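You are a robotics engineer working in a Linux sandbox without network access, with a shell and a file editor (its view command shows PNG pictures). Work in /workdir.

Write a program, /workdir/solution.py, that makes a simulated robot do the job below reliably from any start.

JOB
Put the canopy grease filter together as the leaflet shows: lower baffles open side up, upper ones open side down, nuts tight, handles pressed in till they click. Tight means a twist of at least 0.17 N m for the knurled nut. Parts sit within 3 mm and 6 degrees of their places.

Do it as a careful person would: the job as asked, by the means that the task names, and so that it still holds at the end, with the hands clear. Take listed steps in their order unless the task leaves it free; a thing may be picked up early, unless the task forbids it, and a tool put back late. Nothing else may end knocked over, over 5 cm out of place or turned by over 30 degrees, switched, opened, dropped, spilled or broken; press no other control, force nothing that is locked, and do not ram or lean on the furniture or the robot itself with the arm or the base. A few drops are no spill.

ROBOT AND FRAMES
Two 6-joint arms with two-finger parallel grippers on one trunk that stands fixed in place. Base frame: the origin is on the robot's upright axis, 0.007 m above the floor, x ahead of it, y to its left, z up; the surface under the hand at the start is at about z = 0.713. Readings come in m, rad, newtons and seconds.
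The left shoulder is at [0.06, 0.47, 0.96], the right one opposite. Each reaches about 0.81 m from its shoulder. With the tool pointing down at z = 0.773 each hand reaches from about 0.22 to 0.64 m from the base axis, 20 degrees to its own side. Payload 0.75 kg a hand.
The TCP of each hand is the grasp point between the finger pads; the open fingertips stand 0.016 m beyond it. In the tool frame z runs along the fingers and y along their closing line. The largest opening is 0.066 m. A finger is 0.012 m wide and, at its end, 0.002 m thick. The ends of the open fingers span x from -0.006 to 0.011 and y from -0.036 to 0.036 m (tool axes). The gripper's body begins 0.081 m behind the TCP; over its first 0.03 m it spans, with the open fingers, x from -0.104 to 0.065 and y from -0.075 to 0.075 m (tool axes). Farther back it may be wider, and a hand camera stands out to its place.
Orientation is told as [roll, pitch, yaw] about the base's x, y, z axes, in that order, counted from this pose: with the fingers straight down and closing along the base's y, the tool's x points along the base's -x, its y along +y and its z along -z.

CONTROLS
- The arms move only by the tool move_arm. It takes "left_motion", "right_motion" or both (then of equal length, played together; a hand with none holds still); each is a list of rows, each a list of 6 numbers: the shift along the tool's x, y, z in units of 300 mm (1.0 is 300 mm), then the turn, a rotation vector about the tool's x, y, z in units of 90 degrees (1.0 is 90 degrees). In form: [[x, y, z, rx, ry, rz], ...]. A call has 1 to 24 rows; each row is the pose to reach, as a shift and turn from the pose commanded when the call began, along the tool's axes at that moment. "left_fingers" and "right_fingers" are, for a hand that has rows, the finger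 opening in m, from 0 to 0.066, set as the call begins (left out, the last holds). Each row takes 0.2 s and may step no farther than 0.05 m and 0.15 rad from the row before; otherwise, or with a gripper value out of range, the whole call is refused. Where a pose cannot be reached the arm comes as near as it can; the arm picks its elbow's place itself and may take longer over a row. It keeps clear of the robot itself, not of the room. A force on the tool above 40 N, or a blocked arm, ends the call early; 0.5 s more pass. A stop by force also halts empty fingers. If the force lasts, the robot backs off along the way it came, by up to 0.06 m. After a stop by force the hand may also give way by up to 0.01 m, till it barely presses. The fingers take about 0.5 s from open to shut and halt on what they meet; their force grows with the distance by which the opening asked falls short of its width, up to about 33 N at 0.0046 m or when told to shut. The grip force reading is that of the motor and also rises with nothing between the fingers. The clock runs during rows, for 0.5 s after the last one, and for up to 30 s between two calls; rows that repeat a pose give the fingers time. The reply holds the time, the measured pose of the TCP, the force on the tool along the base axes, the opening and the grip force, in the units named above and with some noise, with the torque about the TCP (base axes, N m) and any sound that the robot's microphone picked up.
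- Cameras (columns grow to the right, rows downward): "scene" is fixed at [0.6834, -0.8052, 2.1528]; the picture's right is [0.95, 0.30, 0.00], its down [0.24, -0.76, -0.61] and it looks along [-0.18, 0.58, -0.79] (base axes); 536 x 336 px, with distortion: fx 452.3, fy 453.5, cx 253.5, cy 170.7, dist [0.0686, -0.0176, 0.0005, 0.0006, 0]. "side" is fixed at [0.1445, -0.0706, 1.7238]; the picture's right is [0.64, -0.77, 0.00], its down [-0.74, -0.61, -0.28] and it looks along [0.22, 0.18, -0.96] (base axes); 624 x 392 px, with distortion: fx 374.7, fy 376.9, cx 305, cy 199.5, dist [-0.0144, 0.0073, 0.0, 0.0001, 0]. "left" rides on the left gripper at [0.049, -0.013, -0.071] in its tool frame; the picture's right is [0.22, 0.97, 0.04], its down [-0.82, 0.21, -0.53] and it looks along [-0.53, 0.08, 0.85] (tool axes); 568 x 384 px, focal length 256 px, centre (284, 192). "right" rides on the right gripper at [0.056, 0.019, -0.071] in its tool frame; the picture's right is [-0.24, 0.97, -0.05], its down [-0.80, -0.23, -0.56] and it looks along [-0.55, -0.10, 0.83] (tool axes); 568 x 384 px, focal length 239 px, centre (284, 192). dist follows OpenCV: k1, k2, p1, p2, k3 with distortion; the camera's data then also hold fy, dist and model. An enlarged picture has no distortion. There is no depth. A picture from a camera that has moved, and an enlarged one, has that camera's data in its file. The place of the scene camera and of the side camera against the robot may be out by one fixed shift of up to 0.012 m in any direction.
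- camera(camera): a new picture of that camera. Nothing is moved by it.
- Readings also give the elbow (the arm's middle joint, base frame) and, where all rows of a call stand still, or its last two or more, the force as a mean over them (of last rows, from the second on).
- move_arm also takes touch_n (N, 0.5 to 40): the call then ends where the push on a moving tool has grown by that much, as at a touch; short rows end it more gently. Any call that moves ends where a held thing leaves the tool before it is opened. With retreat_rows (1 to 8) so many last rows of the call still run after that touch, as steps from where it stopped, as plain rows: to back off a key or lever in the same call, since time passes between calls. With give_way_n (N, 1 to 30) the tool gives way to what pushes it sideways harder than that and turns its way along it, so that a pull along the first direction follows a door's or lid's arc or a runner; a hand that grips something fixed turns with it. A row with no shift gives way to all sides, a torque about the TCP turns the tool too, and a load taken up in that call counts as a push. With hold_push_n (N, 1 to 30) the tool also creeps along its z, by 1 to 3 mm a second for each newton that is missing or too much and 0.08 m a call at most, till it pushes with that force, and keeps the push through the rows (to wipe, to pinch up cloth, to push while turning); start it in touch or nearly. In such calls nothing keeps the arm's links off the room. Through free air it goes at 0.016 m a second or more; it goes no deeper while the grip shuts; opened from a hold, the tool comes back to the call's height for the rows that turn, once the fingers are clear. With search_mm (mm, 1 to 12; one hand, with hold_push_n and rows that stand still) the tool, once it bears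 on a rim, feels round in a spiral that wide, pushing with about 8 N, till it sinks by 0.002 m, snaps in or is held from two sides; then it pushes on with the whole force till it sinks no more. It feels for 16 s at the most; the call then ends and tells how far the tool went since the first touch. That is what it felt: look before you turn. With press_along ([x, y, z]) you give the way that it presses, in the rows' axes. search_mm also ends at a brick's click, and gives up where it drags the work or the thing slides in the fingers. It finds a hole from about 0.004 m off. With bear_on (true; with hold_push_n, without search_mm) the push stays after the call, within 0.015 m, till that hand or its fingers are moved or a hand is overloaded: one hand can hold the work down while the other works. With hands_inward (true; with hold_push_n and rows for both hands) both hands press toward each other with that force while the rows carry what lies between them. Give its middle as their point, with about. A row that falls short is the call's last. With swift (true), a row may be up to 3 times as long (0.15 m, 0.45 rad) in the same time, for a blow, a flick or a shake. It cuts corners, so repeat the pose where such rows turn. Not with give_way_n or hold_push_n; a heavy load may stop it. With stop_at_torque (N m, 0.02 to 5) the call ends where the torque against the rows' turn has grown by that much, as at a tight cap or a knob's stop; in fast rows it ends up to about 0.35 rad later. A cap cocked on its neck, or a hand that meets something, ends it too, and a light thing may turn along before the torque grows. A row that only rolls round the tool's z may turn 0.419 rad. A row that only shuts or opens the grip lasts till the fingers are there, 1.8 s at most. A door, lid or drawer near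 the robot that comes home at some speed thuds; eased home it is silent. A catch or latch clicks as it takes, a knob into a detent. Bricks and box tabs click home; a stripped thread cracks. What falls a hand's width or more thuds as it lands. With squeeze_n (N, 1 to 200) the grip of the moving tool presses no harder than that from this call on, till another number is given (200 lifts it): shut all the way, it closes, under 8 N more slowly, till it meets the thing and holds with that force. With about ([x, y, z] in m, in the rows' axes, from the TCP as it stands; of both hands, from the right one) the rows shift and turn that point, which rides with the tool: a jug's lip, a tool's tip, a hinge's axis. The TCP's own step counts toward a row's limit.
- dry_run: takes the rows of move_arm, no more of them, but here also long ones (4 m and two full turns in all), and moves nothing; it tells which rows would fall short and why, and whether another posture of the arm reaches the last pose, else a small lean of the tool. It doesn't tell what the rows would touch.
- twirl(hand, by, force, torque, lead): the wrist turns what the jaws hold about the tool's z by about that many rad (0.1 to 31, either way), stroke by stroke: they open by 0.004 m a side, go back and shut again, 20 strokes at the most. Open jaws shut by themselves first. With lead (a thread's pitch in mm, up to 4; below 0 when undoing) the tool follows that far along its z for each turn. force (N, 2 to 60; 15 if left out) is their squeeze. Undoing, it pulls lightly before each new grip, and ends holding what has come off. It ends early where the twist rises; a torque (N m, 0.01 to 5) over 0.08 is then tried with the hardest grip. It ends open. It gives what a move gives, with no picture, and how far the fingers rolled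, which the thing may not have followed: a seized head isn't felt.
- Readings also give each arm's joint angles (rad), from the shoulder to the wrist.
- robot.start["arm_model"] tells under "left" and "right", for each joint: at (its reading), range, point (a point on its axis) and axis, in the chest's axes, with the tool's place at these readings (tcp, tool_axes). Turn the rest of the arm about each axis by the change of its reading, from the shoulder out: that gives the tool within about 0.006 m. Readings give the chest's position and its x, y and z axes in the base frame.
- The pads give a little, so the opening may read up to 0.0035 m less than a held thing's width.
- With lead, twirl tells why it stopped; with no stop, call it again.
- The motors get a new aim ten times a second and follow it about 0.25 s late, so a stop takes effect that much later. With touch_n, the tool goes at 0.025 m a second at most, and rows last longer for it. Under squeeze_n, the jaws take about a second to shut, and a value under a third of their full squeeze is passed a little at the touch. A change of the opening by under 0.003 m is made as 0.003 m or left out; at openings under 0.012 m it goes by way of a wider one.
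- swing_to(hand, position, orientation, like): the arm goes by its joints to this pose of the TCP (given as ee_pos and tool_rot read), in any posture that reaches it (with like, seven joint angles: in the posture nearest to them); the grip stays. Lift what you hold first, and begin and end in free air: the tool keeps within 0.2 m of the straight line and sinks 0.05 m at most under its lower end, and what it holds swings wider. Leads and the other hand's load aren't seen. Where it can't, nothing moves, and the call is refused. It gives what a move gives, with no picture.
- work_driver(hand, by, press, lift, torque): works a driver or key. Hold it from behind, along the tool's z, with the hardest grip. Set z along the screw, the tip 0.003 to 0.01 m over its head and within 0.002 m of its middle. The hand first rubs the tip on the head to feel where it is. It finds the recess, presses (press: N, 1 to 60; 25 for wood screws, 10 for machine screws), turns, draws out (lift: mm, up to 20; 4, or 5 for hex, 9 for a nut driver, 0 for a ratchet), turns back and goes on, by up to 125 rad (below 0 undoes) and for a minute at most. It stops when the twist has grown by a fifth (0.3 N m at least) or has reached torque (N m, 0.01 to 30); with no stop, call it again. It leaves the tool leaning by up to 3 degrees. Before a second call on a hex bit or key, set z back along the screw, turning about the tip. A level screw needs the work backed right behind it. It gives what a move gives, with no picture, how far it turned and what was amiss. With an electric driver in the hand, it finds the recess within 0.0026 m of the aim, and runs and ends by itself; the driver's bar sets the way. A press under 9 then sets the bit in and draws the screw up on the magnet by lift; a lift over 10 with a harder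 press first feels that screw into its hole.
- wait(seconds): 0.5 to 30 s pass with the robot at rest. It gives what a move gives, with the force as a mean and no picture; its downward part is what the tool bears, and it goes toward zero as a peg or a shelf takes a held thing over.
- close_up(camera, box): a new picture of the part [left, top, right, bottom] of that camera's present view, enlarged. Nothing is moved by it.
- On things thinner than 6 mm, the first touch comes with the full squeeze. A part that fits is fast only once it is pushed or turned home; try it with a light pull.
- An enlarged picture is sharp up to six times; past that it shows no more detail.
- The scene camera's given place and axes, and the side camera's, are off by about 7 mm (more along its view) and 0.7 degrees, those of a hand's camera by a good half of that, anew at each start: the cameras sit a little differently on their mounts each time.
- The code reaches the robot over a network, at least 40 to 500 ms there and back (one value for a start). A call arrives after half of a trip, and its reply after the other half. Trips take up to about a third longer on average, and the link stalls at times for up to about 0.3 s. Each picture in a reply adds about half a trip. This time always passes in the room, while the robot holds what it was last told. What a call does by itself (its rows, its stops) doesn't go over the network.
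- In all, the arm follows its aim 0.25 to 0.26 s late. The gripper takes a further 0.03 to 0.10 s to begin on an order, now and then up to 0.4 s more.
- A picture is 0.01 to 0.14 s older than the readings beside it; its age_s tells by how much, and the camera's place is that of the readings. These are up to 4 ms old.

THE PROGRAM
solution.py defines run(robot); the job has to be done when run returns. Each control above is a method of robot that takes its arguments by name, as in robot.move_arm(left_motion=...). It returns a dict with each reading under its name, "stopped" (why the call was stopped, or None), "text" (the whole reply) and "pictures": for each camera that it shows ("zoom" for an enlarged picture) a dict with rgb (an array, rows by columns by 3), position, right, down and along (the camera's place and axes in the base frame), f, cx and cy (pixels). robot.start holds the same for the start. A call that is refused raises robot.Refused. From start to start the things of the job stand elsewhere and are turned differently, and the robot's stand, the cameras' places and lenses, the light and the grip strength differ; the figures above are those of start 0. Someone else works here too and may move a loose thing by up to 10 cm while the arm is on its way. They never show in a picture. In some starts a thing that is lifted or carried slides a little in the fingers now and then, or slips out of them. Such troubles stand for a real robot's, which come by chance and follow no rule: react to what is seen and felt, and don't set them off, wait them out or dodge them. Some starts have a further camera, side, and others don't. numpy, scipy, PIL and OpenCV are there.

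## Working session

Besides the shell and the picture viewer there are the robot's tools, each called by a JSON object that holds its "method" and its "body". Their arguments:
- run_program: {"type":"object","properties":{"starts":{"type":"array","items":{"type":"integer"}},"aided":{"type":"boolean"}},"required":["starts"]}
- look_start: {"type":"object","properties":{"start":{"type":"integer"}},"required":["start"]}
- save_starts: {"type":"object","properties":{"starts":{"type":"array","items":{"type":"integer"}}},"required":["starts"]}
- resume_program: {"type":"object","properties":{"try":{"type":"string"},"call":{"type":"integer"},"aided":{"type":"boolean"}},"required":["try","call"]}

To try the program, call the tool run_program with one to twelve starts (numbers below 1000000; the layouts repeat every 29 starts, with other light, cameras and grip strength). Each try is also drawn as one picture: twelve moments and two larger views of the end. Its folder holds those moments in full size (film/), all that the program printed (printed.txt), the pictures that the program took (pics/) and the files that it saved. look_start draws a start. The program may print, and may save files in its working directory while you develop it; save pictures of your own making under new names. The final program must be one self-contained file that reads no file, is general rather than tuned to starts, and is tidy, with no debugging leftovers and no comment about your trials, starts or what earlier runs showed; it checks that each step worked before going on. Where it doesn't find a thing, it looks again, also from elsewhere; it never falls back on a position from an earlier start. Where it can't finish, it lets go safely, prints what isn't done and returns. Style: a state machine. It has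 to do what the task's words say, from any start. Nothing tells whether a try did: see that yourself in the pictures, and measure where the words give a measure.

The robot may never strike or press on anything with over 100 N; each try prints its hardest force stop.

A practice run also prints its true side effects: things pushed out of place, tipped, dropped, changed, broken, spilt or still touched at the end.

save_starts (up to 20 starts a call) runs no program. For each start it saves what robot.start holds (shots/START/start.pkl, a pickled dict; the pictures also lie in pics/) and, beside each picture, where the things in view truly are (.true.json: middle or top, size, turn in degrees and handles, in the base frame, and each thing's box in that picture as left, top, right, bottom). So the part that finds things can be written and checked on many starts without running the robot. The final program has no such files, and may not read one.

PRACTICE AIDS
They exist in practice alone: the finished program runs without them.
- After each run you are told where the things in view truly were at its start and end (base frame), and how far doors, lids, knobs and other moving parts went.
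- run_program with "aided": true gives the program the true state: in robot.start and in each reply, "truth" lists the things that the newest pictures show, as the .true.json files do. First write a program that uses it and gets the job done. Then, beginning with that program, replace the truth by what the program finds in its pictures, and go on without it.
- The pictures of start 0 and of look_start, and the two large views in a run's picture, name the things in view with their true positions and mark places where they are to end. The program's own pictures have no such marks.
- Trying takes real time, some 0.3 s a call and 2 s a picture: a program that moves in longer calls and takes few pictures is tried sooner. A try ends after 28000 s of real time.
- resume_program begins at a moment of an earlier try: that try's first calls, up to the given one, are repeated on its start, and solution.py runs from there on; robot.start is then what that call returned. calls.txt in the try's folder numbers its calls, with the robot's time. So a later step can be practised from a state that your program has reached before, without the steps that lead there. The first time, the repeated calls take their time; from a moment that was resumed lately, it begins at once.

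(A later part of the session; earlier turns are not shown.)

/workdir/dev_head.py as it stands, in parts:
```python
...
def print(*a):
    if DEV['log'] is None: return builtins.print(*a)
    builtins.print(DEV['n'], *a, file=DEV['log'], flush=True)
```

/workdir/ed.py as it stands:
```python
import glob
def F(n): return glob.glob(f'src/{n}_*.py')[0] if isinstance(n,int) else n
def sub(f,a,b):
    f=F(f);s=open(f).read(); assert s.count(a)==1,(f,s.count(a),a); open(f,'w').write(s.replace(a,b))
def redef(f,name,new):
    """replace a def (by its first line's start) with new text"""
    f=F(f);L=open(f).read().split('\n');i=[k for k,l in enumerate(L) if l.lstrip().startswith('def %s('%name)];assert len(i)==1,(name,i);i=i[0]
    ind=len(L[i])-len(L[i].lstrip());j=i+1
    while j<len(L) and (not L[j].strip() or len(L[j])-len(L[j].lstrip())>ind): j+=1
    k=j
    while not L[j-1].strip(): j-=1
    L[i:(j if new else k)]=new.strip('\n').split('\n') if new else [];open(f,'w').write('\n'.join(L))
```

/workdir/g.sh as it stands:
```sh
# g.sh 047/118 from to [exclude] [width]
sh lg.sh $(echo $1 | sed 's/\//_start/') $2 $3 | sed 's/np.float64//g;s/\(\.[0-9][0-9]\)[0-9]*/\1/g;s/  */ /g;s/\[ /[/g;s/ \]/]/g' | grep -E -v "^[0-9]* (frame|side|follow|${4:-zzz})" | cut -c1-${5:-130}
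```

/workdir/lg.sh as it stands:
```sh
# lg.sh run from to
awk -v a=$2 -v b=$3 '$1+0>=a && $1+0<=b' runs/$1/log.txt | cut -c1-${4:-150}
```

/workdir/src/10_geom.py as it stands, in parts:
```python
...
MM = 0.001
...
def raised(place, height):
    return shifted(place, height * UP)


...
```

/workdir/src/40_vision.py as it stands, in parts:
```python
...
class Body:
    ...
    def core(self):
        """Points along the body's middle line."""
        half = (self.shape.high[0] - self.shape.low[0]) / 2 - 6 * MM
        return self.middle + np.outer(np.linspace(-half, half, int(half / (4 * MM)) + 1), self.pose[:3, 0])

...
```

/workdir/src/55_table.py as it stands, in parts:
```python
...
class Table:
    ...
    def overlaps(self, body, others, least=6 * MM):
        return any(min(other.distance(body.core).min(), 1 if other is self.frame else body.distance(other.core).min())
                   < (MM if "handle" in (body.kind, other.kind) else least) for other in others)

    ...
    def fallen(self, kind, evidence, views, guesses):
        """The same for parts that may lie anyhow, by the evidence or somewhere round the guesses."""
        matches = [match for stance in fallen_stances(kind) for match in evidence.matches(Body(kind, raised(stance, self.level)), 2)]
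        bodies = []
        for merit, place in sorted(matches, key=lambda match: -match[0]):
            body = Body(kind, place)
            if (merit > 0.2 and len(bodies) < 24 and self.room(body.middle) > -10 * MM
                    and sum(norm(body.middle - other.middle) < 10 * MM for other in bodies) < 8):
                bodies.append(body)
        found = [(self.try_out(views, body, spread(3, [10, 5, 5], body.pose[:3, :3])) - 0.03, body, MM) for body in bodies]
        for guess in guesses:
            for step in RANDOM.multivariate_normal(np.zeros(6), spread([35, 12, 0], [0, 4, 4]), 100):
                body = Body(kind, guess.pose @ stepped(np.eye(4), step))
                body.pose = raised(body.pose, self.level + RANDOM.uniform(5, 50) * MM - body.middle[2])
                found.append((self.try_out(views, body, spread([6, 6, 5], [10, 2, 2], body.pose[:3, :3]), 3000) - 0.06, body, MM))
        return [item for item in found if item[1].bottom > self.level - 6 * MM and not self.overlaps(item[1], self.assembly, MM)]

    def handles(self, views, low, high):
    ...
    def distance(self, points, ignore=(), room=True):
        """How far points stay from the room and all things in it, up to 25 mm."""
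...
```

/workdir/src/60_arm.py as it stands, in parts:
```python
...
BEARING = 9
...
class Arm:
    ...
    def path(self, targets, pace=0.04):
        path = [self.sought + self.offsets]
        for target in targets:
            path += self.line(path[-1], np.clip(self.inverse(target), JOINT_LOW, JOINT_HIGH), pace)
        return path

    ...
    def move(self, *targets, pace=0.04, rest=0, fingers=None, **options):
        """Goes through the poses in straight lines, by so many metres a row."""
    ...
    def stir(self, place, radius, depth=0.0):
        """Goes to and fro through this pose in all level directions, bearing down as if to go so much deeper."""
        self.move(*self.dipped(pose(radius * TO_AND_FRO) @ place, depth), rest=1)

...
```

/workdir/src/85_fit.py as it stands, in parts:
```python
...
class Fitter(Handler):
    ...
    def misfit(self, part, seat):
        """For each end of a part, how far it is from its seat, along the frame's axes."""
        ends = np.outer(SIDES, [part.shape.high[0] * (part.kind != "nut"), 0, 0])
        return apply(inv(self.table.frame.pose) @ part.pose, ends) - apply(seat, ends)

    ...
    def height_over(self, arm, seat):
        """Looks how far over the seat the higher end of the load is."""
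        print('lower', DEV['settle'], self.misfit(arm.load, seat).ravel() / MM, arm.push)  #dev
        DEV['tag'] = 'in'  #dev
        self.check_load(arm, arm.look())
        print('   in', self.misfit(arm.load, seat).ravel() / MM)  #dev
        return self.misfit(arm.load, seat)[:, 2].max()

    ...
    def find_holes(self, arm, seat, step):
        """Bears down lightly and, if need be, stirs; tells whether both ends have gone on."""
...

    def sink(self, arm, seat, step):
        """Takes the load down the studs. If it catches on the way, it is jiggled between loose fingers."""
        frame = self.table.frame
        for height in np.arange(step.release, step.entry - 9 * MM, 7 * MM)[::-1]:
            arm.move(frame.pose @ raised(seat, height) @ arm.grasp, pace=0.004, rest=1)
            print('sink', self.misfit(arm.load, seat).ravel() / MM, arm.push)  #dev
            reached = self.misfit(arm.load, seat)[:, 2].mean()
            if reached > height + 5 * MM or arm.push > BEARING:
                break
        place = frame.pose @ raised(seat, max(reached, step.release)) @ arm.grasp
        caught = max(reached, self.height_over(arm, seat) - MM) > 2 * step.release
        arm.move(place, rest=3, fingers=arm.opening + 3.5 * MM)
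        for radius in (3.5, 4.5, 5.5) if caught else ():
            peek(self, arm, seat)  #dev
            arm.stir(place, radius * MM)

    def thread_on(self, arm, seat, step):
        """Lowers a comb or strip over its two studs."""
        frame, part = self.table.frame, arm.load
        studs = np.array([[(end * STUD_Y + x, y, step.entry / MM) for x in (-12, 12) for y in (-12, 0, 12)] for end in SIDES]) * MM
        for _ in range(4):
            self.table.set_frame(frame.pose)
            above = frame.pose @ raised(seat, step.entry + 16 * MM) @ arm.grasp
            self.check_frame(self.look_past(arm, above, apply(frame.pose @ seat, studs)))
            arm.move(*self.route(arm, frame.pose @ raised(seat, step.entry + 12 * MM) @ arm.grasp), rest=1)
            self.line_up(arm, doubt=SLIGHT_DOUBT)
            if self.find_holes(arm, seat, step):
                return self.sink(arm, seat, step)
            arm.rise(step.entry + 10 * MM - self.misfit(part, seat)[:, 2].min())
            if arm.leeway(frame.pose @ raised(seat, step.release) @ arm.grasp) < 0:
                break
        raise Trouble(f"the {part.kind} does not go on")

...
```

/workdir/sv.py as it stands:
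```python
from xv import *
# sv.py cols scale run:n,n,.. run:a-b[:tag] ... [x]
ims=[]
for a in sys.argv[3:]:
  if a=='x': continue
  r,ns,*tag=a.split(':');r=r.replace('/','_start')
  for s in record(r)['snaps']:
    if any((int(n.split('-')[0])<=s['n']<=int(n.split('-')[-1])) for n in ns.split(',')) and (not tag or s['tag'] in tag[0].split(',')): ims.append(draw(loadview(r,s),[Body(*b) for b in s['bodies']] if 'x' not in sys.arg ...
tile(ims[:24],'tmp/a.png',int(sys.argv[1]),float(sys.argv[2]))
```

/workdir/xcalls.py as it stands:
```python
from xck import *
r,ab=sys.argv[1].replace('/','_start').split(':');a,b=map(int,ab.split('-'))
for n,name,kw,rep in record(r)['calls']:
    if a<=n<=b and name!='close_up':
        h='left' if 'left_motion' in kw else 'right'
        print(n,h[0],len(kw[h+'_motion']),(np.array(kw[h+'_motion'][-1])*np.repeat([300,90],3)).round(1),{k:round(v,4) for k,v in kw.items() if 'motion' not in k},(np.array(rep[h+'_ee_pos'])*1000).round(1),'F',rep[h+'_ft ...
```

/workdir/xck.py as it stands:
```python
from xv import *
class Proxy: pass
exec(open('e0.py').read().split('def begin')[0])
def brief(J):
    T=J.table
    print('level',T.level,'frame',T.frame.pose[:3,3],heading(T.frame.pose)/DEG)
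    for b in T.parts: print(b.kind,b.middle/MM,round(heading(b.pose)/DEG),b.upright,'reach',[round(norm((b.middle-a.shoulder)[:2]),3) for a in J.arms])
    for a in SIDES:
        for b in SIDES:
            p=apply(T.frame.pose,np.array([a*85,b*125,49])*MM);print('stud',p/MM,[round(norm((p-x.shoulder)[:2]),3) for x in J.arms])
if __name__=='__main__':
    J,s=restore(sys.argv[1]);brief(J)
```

{"method": "resume_program", "body": {"try": "061_start50", "call": 1178}}

```text
start 50: the program ran to its end; ended at 2826 s after 309 calls; force stops 0; side effects: none; picture: runs/065_start50/film.png
truly, at the start (base frame, m): 
truly, at the end (base frame, m): filter frame middle [0.352, -0.037, 0.75], turned -60.0 degrees; baffle middle [0.376, -0.078, 0.735], turned -60.0 degrees; baffle middle [0.401, -0.12, 0.735], turned -60.0 degrees; baffle middle [0.328, 0.005, 0.735], turned -60.0 degrees; baffle middle [0.352, -0.036, 0.735], turned -60.0 degrees; baffle middle [0.304, 0.046, 0.735], turned -60.0 degrees; baffle middle [0.388, -0.098, 0.754], turned -60.0 degrees; baffle middle [0.364, -0.057, 0.754], turned 120.0 degrees; baffle middle [0.339, -0.016, 0.754], turned 120.0 degrees; baffle middle [0.316, 0.026, 0.754], turned -60.0 degrees; spacer comb middle [0.278, -0.079, 0.751], turned -60.0 degrees; clamp bar middle [0.279, -0.079, 0.765], turned -60.0 degrees; spacer comb middle [0.426, 0.007, 0.751], turned -60.0 degrees; clamp bar middle [0.426, 0.006, 0.765], turned 120.0 degrees; filter handle middle [0.279, -0.079, 0.78], turned 120.0 degrees; filter handle middle [0.426, 0.006, 0.78], turned 120.0 degrees
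14 z [-1.2 -1. ] tip [ 2.9 -0.6]
12 z [-1.1 -1.7] tip [3.6 0.1]
12 z [-1.1 -1.4] tip [ 3.6 -0.2]
9 z [-1.9 -2. ] tip [3.3 0.5]
12 z [-1.6 -1.9] tip [3.1 0.3]
12 z [-2.3 -2.1] tip [3.5 0.5]
21 z [-1.6 -1.7] tip [3.4 0.1]
9 z [-3.4 -3.3] tip [5.1 2.7]
10 z [-2.2 -2.2] tip [-0.3 15.1]
calls 309 real 756 cpu 24
```

{"method": "resume_program", "body": {"try": "057_start49", "call": 944}}

```text
start 49: the program ran to its end; ended at 2121 s after 278 calls; force stops 0; side effects: none; picture: runs/066_start49/film.png
truly, at the start (base frame, m): 
truly, at the end (base frame, m): filter frame middle [0.372, 0.173, 0.753], turned -91.0 degrees; baffle middle [0.37, 0.077, 0.738], turned -92.0 degrees; baffle middle [0.371, 0.125, 0.738], turned -91.0 degrees; baffle middle [0.371, 0.173, 0.738], turned -92.0 degrees; baffle middle [0.372, 0.221, 0.738], turned -91.0 degrees; baffle middle [0.374, 0.269, 0.738], turned 89.0 degrees; baffle middle [0.371, 0.15, 0.757], turned 89.0 degrees; baffle middle [0.373, 0.246, 0.757], turned 89.0 degrees; baffle middle [0.37, 0.102, 0.757], turned 89.0 degrees; baffle middle [0.372, 0.198, 0.757], turned 88.0 degrees; spacer comb middle [0.457, 0.172, 0.755], turned -91.0 degrees; clamp bar middle [0.457, 0.171, 0.768], turned -91.0 degrees; spacer comb middle [0.287, 0.175, 0.755], turned -91.0 degrees; clamp bar middle [0.287, 0.175, 0.768], turned -91.0 degrees; filter handle middle [0.457, 0.171, 0.783], turned -91.0 degrees; filter handle middle [0.287, 0.175, 0.783], turned 88.0 degrees
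11 z [-2.1 -3.4] tip [1.5 0.6]
12 z [-1.4 -2. ] tip [1.8 0. ]
9 z [-3.2 -2.1] tip [2.3 1.6]
12 z [-2.6 -2.1] tip [3.  0.9]
12 z [-2.6 -1.8] tip [3.2 0.9]
12 z [-2.4 -2.1] tip [2.4 0.5]
12 z [-2.3 -2.1] tip [2.7 0.6]
12 z [-2.5 -1.9] tip [2.8 0.8]
the handle can't be taken that way
the handle can't be taken that way
12 z [-5.2 -4.3] tip [ 0.2 21.6]
calls 278 real 628 cpu 24
```

```bash
cd /workdir; sh g.sh 057/57 255 430 'confirm|perch|guesses|review|spot' 140 | cut -c1-140 | head -120; sh g.sh 057/57 700 740 'confirm|perch|guesses|review|spot' 200
```

```text
256 == fetch combs 2.04 left [0.31 -0.] [0. 0. 12.] [0. 0. -1.]
264 take left comb room 15.8 (1, array([2.14, 0.51])) (1, array([2.74, 1.07])) w 17.0 -0.1 [1.2 -2.25 1.1 -0.18 -0.3 -0.29]
266 load [0.72 0.69] 0 [0.24 -0.07 -0.82 0.28 -0.34 0.05]
270 load [0.7 0.65] 0 [0.09 0.13 -0.41 0.38 -0.2 -0.09]
274 lower [1.33 -1.58 -0.8 -1.7 -2.78 6.96] [-1.12 0.62 29.83 0.93 0.63 27.83] 2.8
275 load [0.64 0.66] 0 [1.03 -0.12 -0.23 -0.28 -3.57 -0.26]
275 in [-0.76 -0.66 21.35 0.3 -0.24 36.5]
280 load [0.72 0.66] 0 [0. -0. 0.01 -0.01 -0.03 -0.06]
284 lower [0.31 6.51 -3.99 -1.55 -6.28 1.26] [-0.24 -0.19 29.61 -0.6 -0.19 28.74] 1.8
285 load [0.68 0.68] 0 [0.7 -0.06 0.01 -0.16 -2.61 -0.01]
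285 in [-0.43 -1.08 23.78 -0.75 -0.83 35.38]
290 load [0.74 0.68] 0 [0.06 -0.02 0.03 -0.03 -0.21 0.01]
294 lower [-0.46 1.58 -6.24 3.45 -5.35 3.08] [-2.44 1.19 31.91 -1.81 1.21 29.13] 1.7
295 load [0.71 0.71] 0 [0.64 0.06 0.05 0.29 -2.28 -0.01]
295 in [-2.3 0.34 26.69 -1.54 0.46 34.93]
296 lower [-0.46 1.58 -6.24 3.45 -5.35 3.08] [-0.3 -1.11 24.22 0.81 -0.97 32.87] -3.4
297 load [0.78 0.72] 0 [0.11 0.01 -0.05 0.07 -0.26 0.05]
297 in [-0.68 -1.42 24. 0.87 -1.22 34.21]
302 load [0.76 0.7] 0 [0.01 0.01 -0.02 0.03 -0.13 -0.02]
306 lower [-0.53 -0.2 0.22 -0.41 -2.52 2.97] [-1.34 -0.16 30.07 -1. -0.16 29.41] 3.1
307 load [0.77 0.74] 0 [0.3 0.05 -0.17 0.13 -0.64 0.16]
307 in [-1.72 -0.7 28.99 -0.44 -0.68 31.35]
308 sink [-0.3 -2.62 21.03 1.35 -2.61 22.06] 2.5
309 sink [0.45 -4.31 12.73 1.89 -4.29 15.67] 4.3
310 sink [0.5 -4.54 11.83 2.43 -4.52 14.77] 19.5
310 lower [-0.53 -0.2 0.22 -0.41 -2.52 2.97] [0.5 -4.54 11.83 2.43 -4.52 14.77] 19.5
311 load [0.46 0.71] 0 [2.21 0.05 0.35 0.39 -8.15 -0.17]
311 in [1.28 -8.5 -6.71 2.04 -5.31 35.01]
324 inspect comb 0.38 0 [-0.82 -1.9 0. 1.21 0.22 33.99] 0.3
324 Setback: the comb does not lie in its seat
334 comb 0.52 | 0.50
346 comb 0.52 | 0.49
366 comb 0.52 | 0.50
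392 found comb [276.48 213.89 41.61] -84 [0.13 0. 0.99]
392 comb 0.52 | 0.39
392 == fetch combs 2.04 left [0.28 0.21] [0. 0. 12.] [0. 0. -1.]
399 take left comb room 15.1 (1, array([2.02, 0.8])) (0, array([0.21, 0.59])) w 17.0 2.8 [-0.25 0.69 -0.8 0.36 0.09 0.16]
401 load [0.68 0.67] 0 [0.1 -0.23 -1.34 0.13 -0.37 0.11]
405 load [0.69 0.64] 0 [0.17 0.14 -0.56 0.29 -0.34 -0.11]
409 lower [1.19 1.32 3.06 0.17 -2.38 0.25] [-1.44 0.38 30.9 0.97 0.39 30.38] 3.1
410 load [0.68 0.64] 0 [0.17 -0.04 -0.36 0.1 -0.41 0.2]
410 in [-1.83 0.17 29.94 1.42 0.19 31.71]
411 lower [1.19 1.32 3.06 0.17 -2.38 0.25] [-3.11 -0.75 28.56 -0.55 -0.74 29.23] -3.0
412 load [0.68 0.66] 0 [0.11 -0.07 -0.12 -0.08 -0.38 0.17]
412 in [-3.39 -1. 28.03 -0.32 -0.97 30.63]
413 sink [0.7 -1.37 18.53 0.94 -1.36 19.89] 4.3
414 sink [1.68 -3.07 12.35 1.86 -3.05 15.63] 4.0
415 sink [1.88 -3.09 12.15 2.06 -3.07 15.43] 22.5
415 lower [1.19 1.32 3.06 0.17 -2.38 0.25] [1.88 -3.09 12.15 2.06 -3.07 15.43] 22.5
416 load [0.56 0.66] 0 [1.81 0.01 0.49 -0.03 -6.46 -0.]
416 in [2.06 -6.23 -2.43 1.96 -4.07 31.93]
429 inspect comb 0.44 0 [0.75 -3.2 5.78 1.18 -1.73 34.05] 0.4
429 Setback: the comb does not lie in its seat
702 == fetch nuts 0.42 left [0.52 0.13] [-3.5 0. 3.] [0. 0. -1.]
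714 take left nut room 11.1 (4, array([1.11, 0.77])) (2, array([1.49, 0.27])) w 22.1 0.6 [-0.62 -0.3 -0.53 -0.02 -0.08 -0.14]
716 load [0.84 0.83] 0 [-0.14 -0.31 0.16 0.03 -0.03 -0.]
720 load [0.82 0.81] 0 [-0.23 0.04 0.03 -0. 0.02 0.]
724 < move_arm stopped in row 5 (left hand): the force on the tool passed its limit at 40 
724 Setback: the left arm stopped in row 5 (left hand): the force on the tool passed its limit at 40 N (the readings are from after the stop); the com
737 found nut [471.1 79.64 6.1] -28 [-0. -0. 1.]
737 nut 0.82 | 0.65/0.11
737 == fetch nuts 1.67 left [0.47 0.08] [2.47 -2.47 3.] [0. 0. -1.]
```

```bash
cd /workdir && cat > /tmp/p5.py <<'E'
import sys;sys.path.insert(0,'.')
from ed import *
redef(85,'sink','''    def sink(self, arm, seat, step):
        """Takes the load down the studs and tells whether both ends came along.
        If it catches on the way, it is jiggled between loose fingers."""
        frame = self.table.frame
        for height in np.arange(step.release, step.entry - 9 * MM, 7 * MM)[::-1]:
            place = frame.pose @ raised(seat, height) @ arm.grasp
            arm.move(place, pace=0.004, rest=1)
            print('sink', self.misfit(arm.load, seat).ravel() / MM, arm.push)  #dev
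            reached = self.misfit(arm.load, seat)[:, 2].mean()
            highest = self.height_over(arm, seat)
            if highest > step.entry - 4 * MM:
                return False
            if reached > height + 5 * MM or arm.push > BEARING:
                break
        place = raised(place, max(reached, step.release) - height)
        arm.move(place, rest=3, fingers=arm.opening + 3.5 * MM)
        if max(reached, highest - MM) > 2 * step.release:
            for radius in (3.5, 4.5, 5.5):
                arm.stir(place, radius * MM)
        return True''')
sub(85,'''            if self.find_holes(arm, seat, step):
                return self.sink(arm, seat, step)
''','''            if self.find_holes(arm, seat, step) and self.sink(arm, seat, step):
                return
''')
sub(55,'''and not self.overlaps(item[1], self.assembly, MM)]''','''
                and self.distance(item[1].core[2:-2], self.parts, room=False).min() > MM]''')
sub(55,"self.level - 6 * MM \n","self.level - 6 * MM\n")
E
python /tmp/p5.py; python xcalls.py 057/57:717-728 | cut -c1-260; python sv.py 3 1.0 057/57:716-730
```

```text
717 l 24 [ -37.7  -18.4  -38.9   -0.3    0.1 -166.9] {} [477.6 114.9 795.2] F [8.6, -6.6, -3.1] w 22.1
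718 l 14 [ 21.    4.9 -10.7  -0.2   0.2 -87.1] {} [458.  108.  806.8] F [9.3, -7.6, -3.3] w 22.1
721 l 5 [-6.7  1.7 41.2 -0.5 -1.7 -0. ] {} [458.9 106.3 790.9] F [2.2, -1.7, 2.5] w 22.1
722 l 2 [-0.9  0.6  1.2 -0.  -0.1 -0.2] {} [456.6 108.4 786.5] F [2.9, -2.4, 1.9] w 22.1
723 l 2 [ 3.2 -0.8 -4.2  0.1  0.3 -0. ] {} [456.8 107.9 787.7] F [1.5, 0.9, 1.0] w 22.1
724 l 5 [-2.7  0.9  9.2 -0.3 -0.9  0.3] {} [455.9 108.5 783.8] F [-2.2, 2.3, 0.0] w 22.3
725 l 2 [0. 0. 0. 0. 0. 0.] {'left_fingers': 0.0323} [456.  108.3 783.8] F [1.8, -2.6, -0.3] w 32.4
726 l 5 [  6.4  -1.4 -57.4   0.7   2.4   0.1] {} [457.  105.3 824.7] F [0.4, -0.6, -4.5] w 32.4
727 l 2 [-10.8   0.6  27.8  -1.1  -3.2  -0. ] {} [455.2 107.7 822.3] F [-9.2, 7.3, 1.0] w 32.4
728 l 7 [-19.9   8.  -47.7   6.2  14.2  20.7] {'left_fingers': 0.066} [438.7 124.  852. ] F [7.1, -7.1, -1.9] w 66.0
```

View /workdir/tmp/a.png

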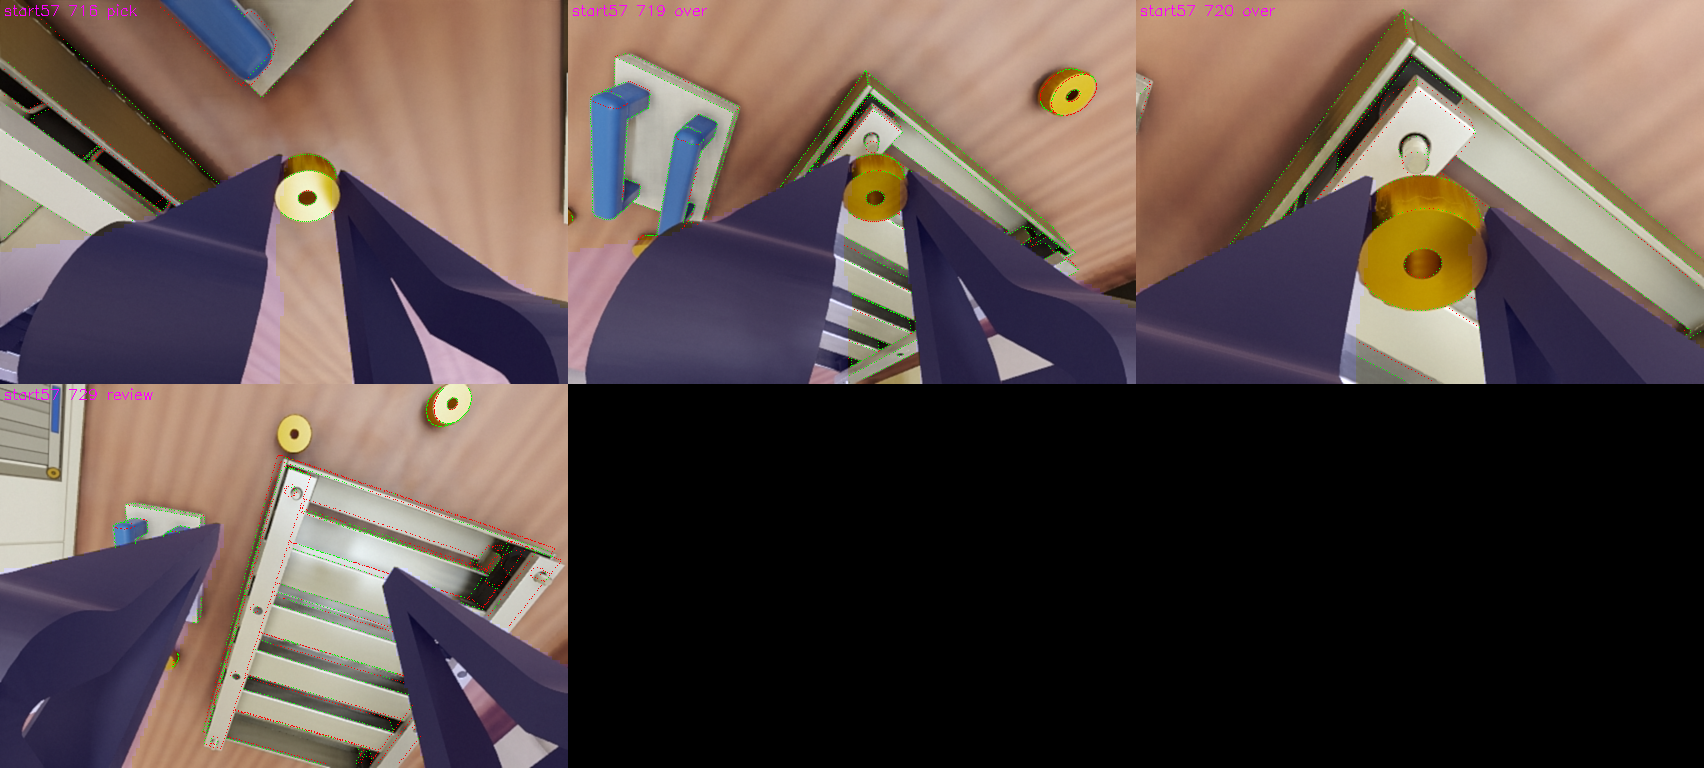

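```bash
cd /workdir && sh lg.sh 057_start47 150 183 | sed 's/np.float64//g;s/\(\.[0-9]\)[0-9]*/\1/g;s/  */ /g;s/\[ /[/g;s/ \]/]/g' | cut -c1-130; echo; sh lg.sh 057_start51 88 121 | sed 's/np.float64//g;s/\(\.[0-9]\)[0-9]*/\1/g;s/  */ /g;s/\[ /[/g;s/ \]/]/g' | cut -c1-130; python sv.py 4 0.7 057/47:160-182:in 057/51:100-120:in
```

```text
157 lower (5, array([21.6 , 12.0])) [4.1 9.7 39.4 4.1 9.7 35.7] 2.4
158 load [0.7 0.7] 0.2 [-0.0 0.0 -0.1 0.1 -0.1 0.1]
158 in [4.2 10.3 38.8 4.3 9.8 35.0]
160 load [0.7 0.7] 0.3 [-1.2 0.0 0.6 0.0 2.5 -0.0]
160 frame 0.7 1045 [0.5 0.1 -0.3 0.5 0.0 -0.0] [-0.0 0.2 0.6 -0.0 -0.0 0.0] [0.7 405.]
168 lower (5, array([24.7, 7.4])) [6.4 13.4 55.1 6.5 13.9 49.8] 2.1
169 load [0.7 0.7] 0.2 [0.2 -0.0 -0.2 -0.0 0.0 0.0]
169 in [6.4 14.2 55.1 6.5 14.4 49.2]
171 load [0.8 0.7] 0.2 [-0.9 0.1 0.6 0.1 0.7 -0.0]
171 frame 0.7 944 [1.6 -0.1 -1.2 0.3 0.0 0.6] [0.0 0.1 0.4 0.0 -0.0 0.0] [0.7 330.]
180 lower (5, array([21.7, 16.6])) [6.0 12.4 45.8 6.1 12.3 40.7] -0.3
181 load [0.7 0.7] 0.2 [0.5 -0.1 -0.4 -0.1 0. 0.1]
181 in [5.6 13.3 45.1 5.7 12.9 39.7]
182 Setback: the baffle does not go in

89 confirm baffle 0.8 [0.3 -0.3 0.2 0.1 0.1 0.0]
94 take right baffle room 15.8 (2, array([2.0, 0.9])) (0, array([1.7, 0.6])) w 29.4 4.4 [1.4 0.7 0.4 0.2 0.1 -0.1]
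96 load [0.3 0.3 0.2] 0.0 [-0.2 -0.0 0.1 0.4 0.2 0.8]
99 load [0.4 0.4 0.4] 0.2 [-10.3 0.3 -3.0 0.2 -5.3 -0.9]
99 frame 0.7 682 [-0.2 -0.9 -0.1 0.3 -0.2 -0.0] [-0.0 0.2 0.3 0.0 0. -0.1] [0.8 416.]
102 lower (1, array([1.4, 0.4])) [-0.3 2.9 3.9 -0.3 1.5 2.9] 3.0
103 load [0.3 0.4 0.3] 0.2 [0.6 0.5 5.1 1.4 7.1 -0.1]
103 in [-2. 2.5 21.3 -0.3 1.1 -3.7]
105 load [0.5 0.5] 0.2 [1.4 0.0 -0.0 0.0 -0.2 0.1]
105 frame 0.7 605 [-0.5 -0.2 -0.4 0.3 -0.1 -0.0] [0.0 0.1 0.1 -0.0 -0.0 -0.0] [0.8 402.]
107 lower (0, array([1.4, 0.4])) [-1.2 1.3 2.4 -1.2 0.8 1.9] 2.5
108 load [0.3 0.4 0.3] 0.2 [-0.1 0.2 3.4 -0.9 5.3 0.8]
108 in [-1.3 2.7 15.1 -0.4 -0.7 -3.6]
110 load [0.5 0.4 0.4] 0.2 [0.5 0.2 -0.0 0.1 -0.0 0.5]
110 frame 0.7 518 [0.1 -0.3 -0.2 0.1 0.0 -0.1] [0.0 0.1 0.1 -0.0 0. -0.0] [0.8 331.]
112 lower (0, array([1.4, 0.1])) [-0.4 1.8 3.5 -0.4 1.2 2.6] 4.5
113 load [0.3 0.4 0.4] 0.2 [-0.5 0.1 0.8 1.3 2.5 1.5]
113 in [-0.2 4.6 9.0 0.1 -1.3 -0.2]
115 load [0.5 0.5] 0.2 [0.6 -0.0 -0.1 -0.1 -0.2 0.0]
115 frame 0.7 449 [0.0 -0.1 -0.0 0.0 0.0 0.1] [-0. 0.1 0.2 -0.0 0.0 -0.0] [0.8 252.]
118 lower (1, array([1.2, 0.1])) [2.3 2.6 6.0 2.3 2.5 4.5] 2.0
119 load [0.4 0.4 0.4] 0.2 [-0.8 0.2 0.7 0.3 1.8 0.4]
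119 in [3.1 2.9 10.3 3.3 1.4 2.2]
120 Setback: the baffle does not go in
121 spot 290 0.3 [0.4 -0.0]
```

View /workdir/tmp/a.png

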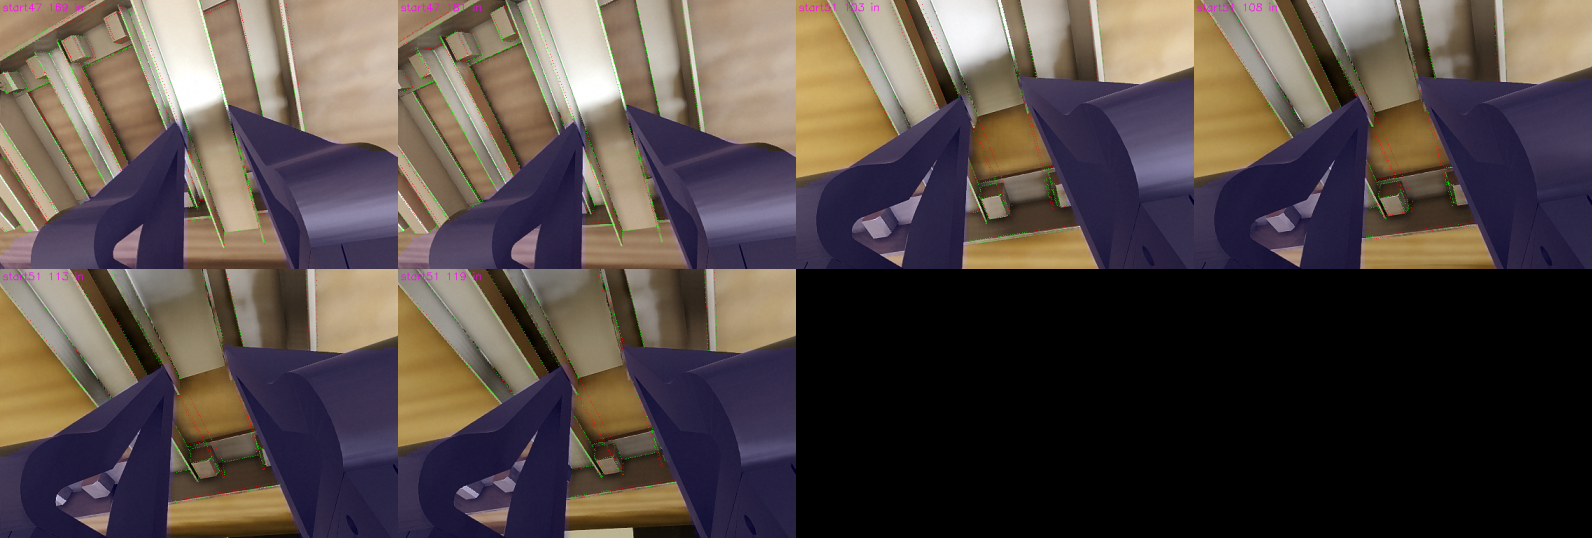

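```bash
cd /workdir && cat mkf.sh mk.sh && wc -l src/*.py && cat head.txt && cat src/95_run.py && cat e5.py
```

```text
cat head.txt src/*.py | grep -v '#dev$' > solution.py
python -m py_compile solution.py; grep -n 'DEV\|#dev' solution.py; python -m pyflakes solution.py 2>/dev/null; wc solution.py
cat dev_head.py src/*.py dev_tail.py e0.py "$@" > solution.py
   128 src/10_geom.py
   139 src/20_shape.py
    99 src/30_parts.py
   315 src/40_vision.py
   247 src/50_find.py
   324 src/55_table.py
   315 src/60_arm.py
   183 src/70_survey.py
   300 src/75_plan.py
   130 src/80_handle.py
   363 src/85_fit.py
   276 src/90_job.py
    10 src/95_run.py
  2829 total
"""Puts the canopy grease filter together.

The leaflet's order is: five lower baffles open side up, two combs, four upper baffles open side
down, two clamp strips, four knurled nuts, two handles. Parts are found by fitting their shapes to
the edges in the hand cameras' pictures. The job is a state machine (class Job): each part is
chosen, fetched, brought to its seat, and then inspected or fastened before it is ticked off. After
any setback the hands are freed and the table is looked over again.
"""



def run(robot):
    job = Job(robot)
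    state = job.prepare
    while state:
        try:
            state = state()
        except (Trouble, robot.Refused) as trouble:
            state = job.after(trouble)
MORE = 2
def main(robot):
    J, state = begin(robot)
    J.__dict__.setdefault('setbacks', 0); J.__dict__.setdefault('moves', 0); J.views = J.views or []; J.__dict__.setdefault('changes', [])
    out = []; stop = len(J.table.fitted) + MORE if robot.start["t"] > 1 else 99
    while state:
        try: state = state()
        except (Trouble, robot.Refused) as t:
            out.append('%d %s' % (DEV['n'], ('DROP ' + J.part.kind) if 'slipped' in str(t) else str(t)[4:44])); state = J.after(t)
            if len(out) > 24 or J.setbacks > 7 or len(J.table.fitted) >= stop: state = J.report
        if len(J.table.fitted) >= stop and state and state.__name__ == 'choose': state = J.finish
        if state and state.__name__ in ('choose', 'review'): snap(); checkpoint(J, state)
    builtins.print('; '.join(out)); builtins.print('FITTED', len(J.table.fitted))
```

```bash
cd /workdir && cat src/80_handle.py
```

```text
# ---------------------------------------------------------------------------
# Handling one part: taking it and putting it down.
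# ---------------------------------------------------------------------------

class Handler(Planner):
    def hover(self, arm, place):
        """Looks at what the fingers would take at this pose, from just over it."""
        self.travel(arm, raised(place, 45 * MM * place[2, 2] ** 2), fingers=WIDE_OPEN)
        DEV['tag'] = 'pick'  #dev
        return arm.look()

    def grip(self, arm, part, grasp):
        width = width_in(part, grasp)
        place = part.pose @ grasp
        room = self.table.clearance(place, width, self.with_riders(part))
        gap = np.clip(room / 2, 1.5 * MM, min(6 * MM, (WIDE_OPEN - width) / 2))
        above = raised(place, part.top_near(apply(place, TIP)) - apply(place, TIP)[2] + 8 * MM)
        arm.move(above, pace=0.012, rest=1, fingers=width + 2 * gap)
        arm.settle(above, (min(gap / MM / 2, 1 if part.kind == "nut" else 2), 3))
        a = DEV['settle']  #dev
        arm.move(place, pace=0.006, rest=1)
        arm.settle(place, (1 if part.kind in ("nut", "handle") else 3, 1), tries=3)
        self.misses.append(place)
        if arm.miss(place, [TIP]).max() > 5 * MM:
            print('missed', step_between(place, arm.pose) / SC, arm.push)  #dev
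            raise Trouble(f"the fingers don't get round the {part.kind}")
        arm.move(rest=1, fingers=0)
        print('take', arm.name, part.kind, 'room', round(room / MM, 1), a, DEV['settle'], 'w', arm.opening / MM, arm.push, step_between(place, arm.pose) / SC)  #dev
        if not -4.5 * MM < arm.opening - width < 2.5 * MM:
            arm.move(rest=1, fingers=arm.opening + 2 * gap)
            raise Trouble(f"the {part.kind} is not between the fingers")
        self.misses.pop()
        across = place[:3, 1]
        arm.grasp = inv(shifted(part.pose, across * (across @ (arm.tip - apply(place, TIP))))) @ arm.pose

    def take(self, arm, part, grasp):
        view = self.hover(arm, part.pose @ grasp)
        if not self.table.confirm(part, [view], 0.45 if self.misses or part.kind == "handle" else 0.58):
            self.misses.append(part.pose @ grasp)
            raise Trouble(f"the {part.kind} is not where it was")
        if part.kind == "nut" and abs(part.pose[2, 2]) > 0.95 and self.table.shows_collar(view, part) == part.upright:
            part.pose = flipped(part)
            raise Rethink("the nut lies on its other face")
        if not np.isfinite(self.effort(arm, (part.pose @ grasp)[None], part, 1.5 * MM, play=0)[0]):
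            raise Rethink(f"the {part.kind} can't be taken that way")
        self.grip(arm, part, grasp)
        part.riders = {rider: inv(part.pose) @ rider.pose for rider in self.with_riders(part)[1:]}
        arm.load = part

    def lift(self, arm):
        arm.rise(25 * MM)
        arm.load.clicked = False
        self.check_load(arm, arm.look())
        if arm.load.corners[:, 0].min() < PLATE_EDGE + 10 * MM:
            self.draw_out(arm)

    def draw_out(self, arm):
        """Brings the load out from under the edge of the robot's base plate."""
        load = [arm.load, *arm.load.riders]
        depth = PLATE_EDGE + 17 * MM - arm.load.corners[:, 0].min()
        shifts = depth * np.array([(1, slope, 0) for slope in (0, -0.5, 0.5, -1, 1)])
        room = np.minimum(self.table.distance(arm.load.skin + shifts[:, None], load).min(1),
                          self.table.clearance(pose(shifts) @ arm.pose, arm.opening, load))
        print('draw out', depth / MM, room / MM)  #dev
        arm.move(shifted(arm.pose, shifts[np.minimum(room, 6 * MM).argmax()]), pace=0.008, rest=1)

    def find_load(self, arm, view):
        """Finds how the part sits in the fingers: as before, unless the view clearly shows that it slid."""
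        part, before, results = arm.load, arm.grasp, []
        for handicap, shift, twist, enough in ((0, [1, 0.3, 0.4], [0.5, 0.4, 0.3], 0.9), (0.06, [3, 0.4, 2.5], [3, 4, 1], 0.55),
                                               (0.12, [10, 0.6, 4], [5, 12, 2], 0)):
            part.pose = arm.pose @ inv(before)
            doubt = spread(shift, np.multiply(twist, 0.3 if part.kind in ("nut", "handle") else 1), arm.pose[:3, :3])
            share, _ = locate([view], [part], Unknown(part, doubt, arm.tip), part.riders, 300 * shift[0] + 200)
            ends = 0.35 * likeness([view], part, ()) if part.kind == "baffle" else 0
            results.append((share - handicap, ends, part.pose))
            if share > enough:
                break
        share, _, place = max(results, key=lambda result: result[0] + result[1])
        part.move_to(place if share > 0.35 else arm.pose @ inv(before))
        arm.grasp = inv(part.pose) @ arm.pose
        print('load', np.array([r[0] for r in results]), _, step_between(np.eye(4), before @ inv(arm.grasp)) / SC)  #dev
        return share > 0.25

    def check_load(self, arm, view):
        if not self.find_load(arm, view):
            raise Trouble(f"the {arm.load.kind} does not show in the fingers")

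    def let_go(self, arm):
        arm.load = None
        arm.move(rest=2, fingers=max(arm.opening + 10 * MM, 20 * MM))
        arm.rise(35 * MM, -arm.pose[:3, 2])

    def put_down(self, arm, spot):
        part = arm.load
        self.travel(arm, raised(spot @ arm.grasp, 14 * MM))
        DEV['tag'] = 'put'  #dev
        self.find_load(arm, arm.look())
        arm.settle(raised(spot @ arm.grasp, 12 * MM), (3, 2.5))
        arm.move(spot @ arm.grasp, pace=0.005, rest=1)
        arm.settle(spot @ arm.grasp, (5, 2), tries=1)
        part.move_to(pose([*part.pose[:2, 3], spot[2, 3]], spot[:3, :3]))
        self.let_go(arm)

    def drag(self, part, arm, place, shift):
        """Bears lightly on a part with the shut fingertips and slides it."""
        bearing = inv(part.pose) @ place
        self.misses.append(place)
        if not self.table.confirm(part, [self.hover(arm, place)]):
            raise Trouble(f"the {part.kind} is not where it was")
        place = part.pose @ bearing
        arm.move(raised(place, 16 * MM), pace=0.012, rest=1, fingers=0)
        depth = min(4 + 3 * len(self.misses), 13) * MM
        arm.touch_down(place, depth)
        start = arm.tip
        arm.move(arm.dipped(shifted(place, shift), depth), pace=0.004, rest=1)
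        print('dragged', shift / MM, (arm.tip - start) / MM, arm.push)  #dev
        part.pose = shifted(part.pose, (arm.tip - start) * [1, 1, 0])
        arm.rise(35 * MM)

    def unload(self, arm):
        """Lowers the load onto whatever is under it and lets go."""
        drops = np.arange(0, 0.3, 2 * MM)
        points = arm.load.skin - drops[:, None, None] * UP
        room = np.minimum(self.table.distance(points, [arm.load, *arm.load.riders]), points[..., 2] - self.table.level)
        arm.load = None
        arm.move(raised(arm.pose, -drops[(room.min(1) < 2 * MM).argmax()]), pace=0.006, rest=1)
        self.let_go(arm)
```

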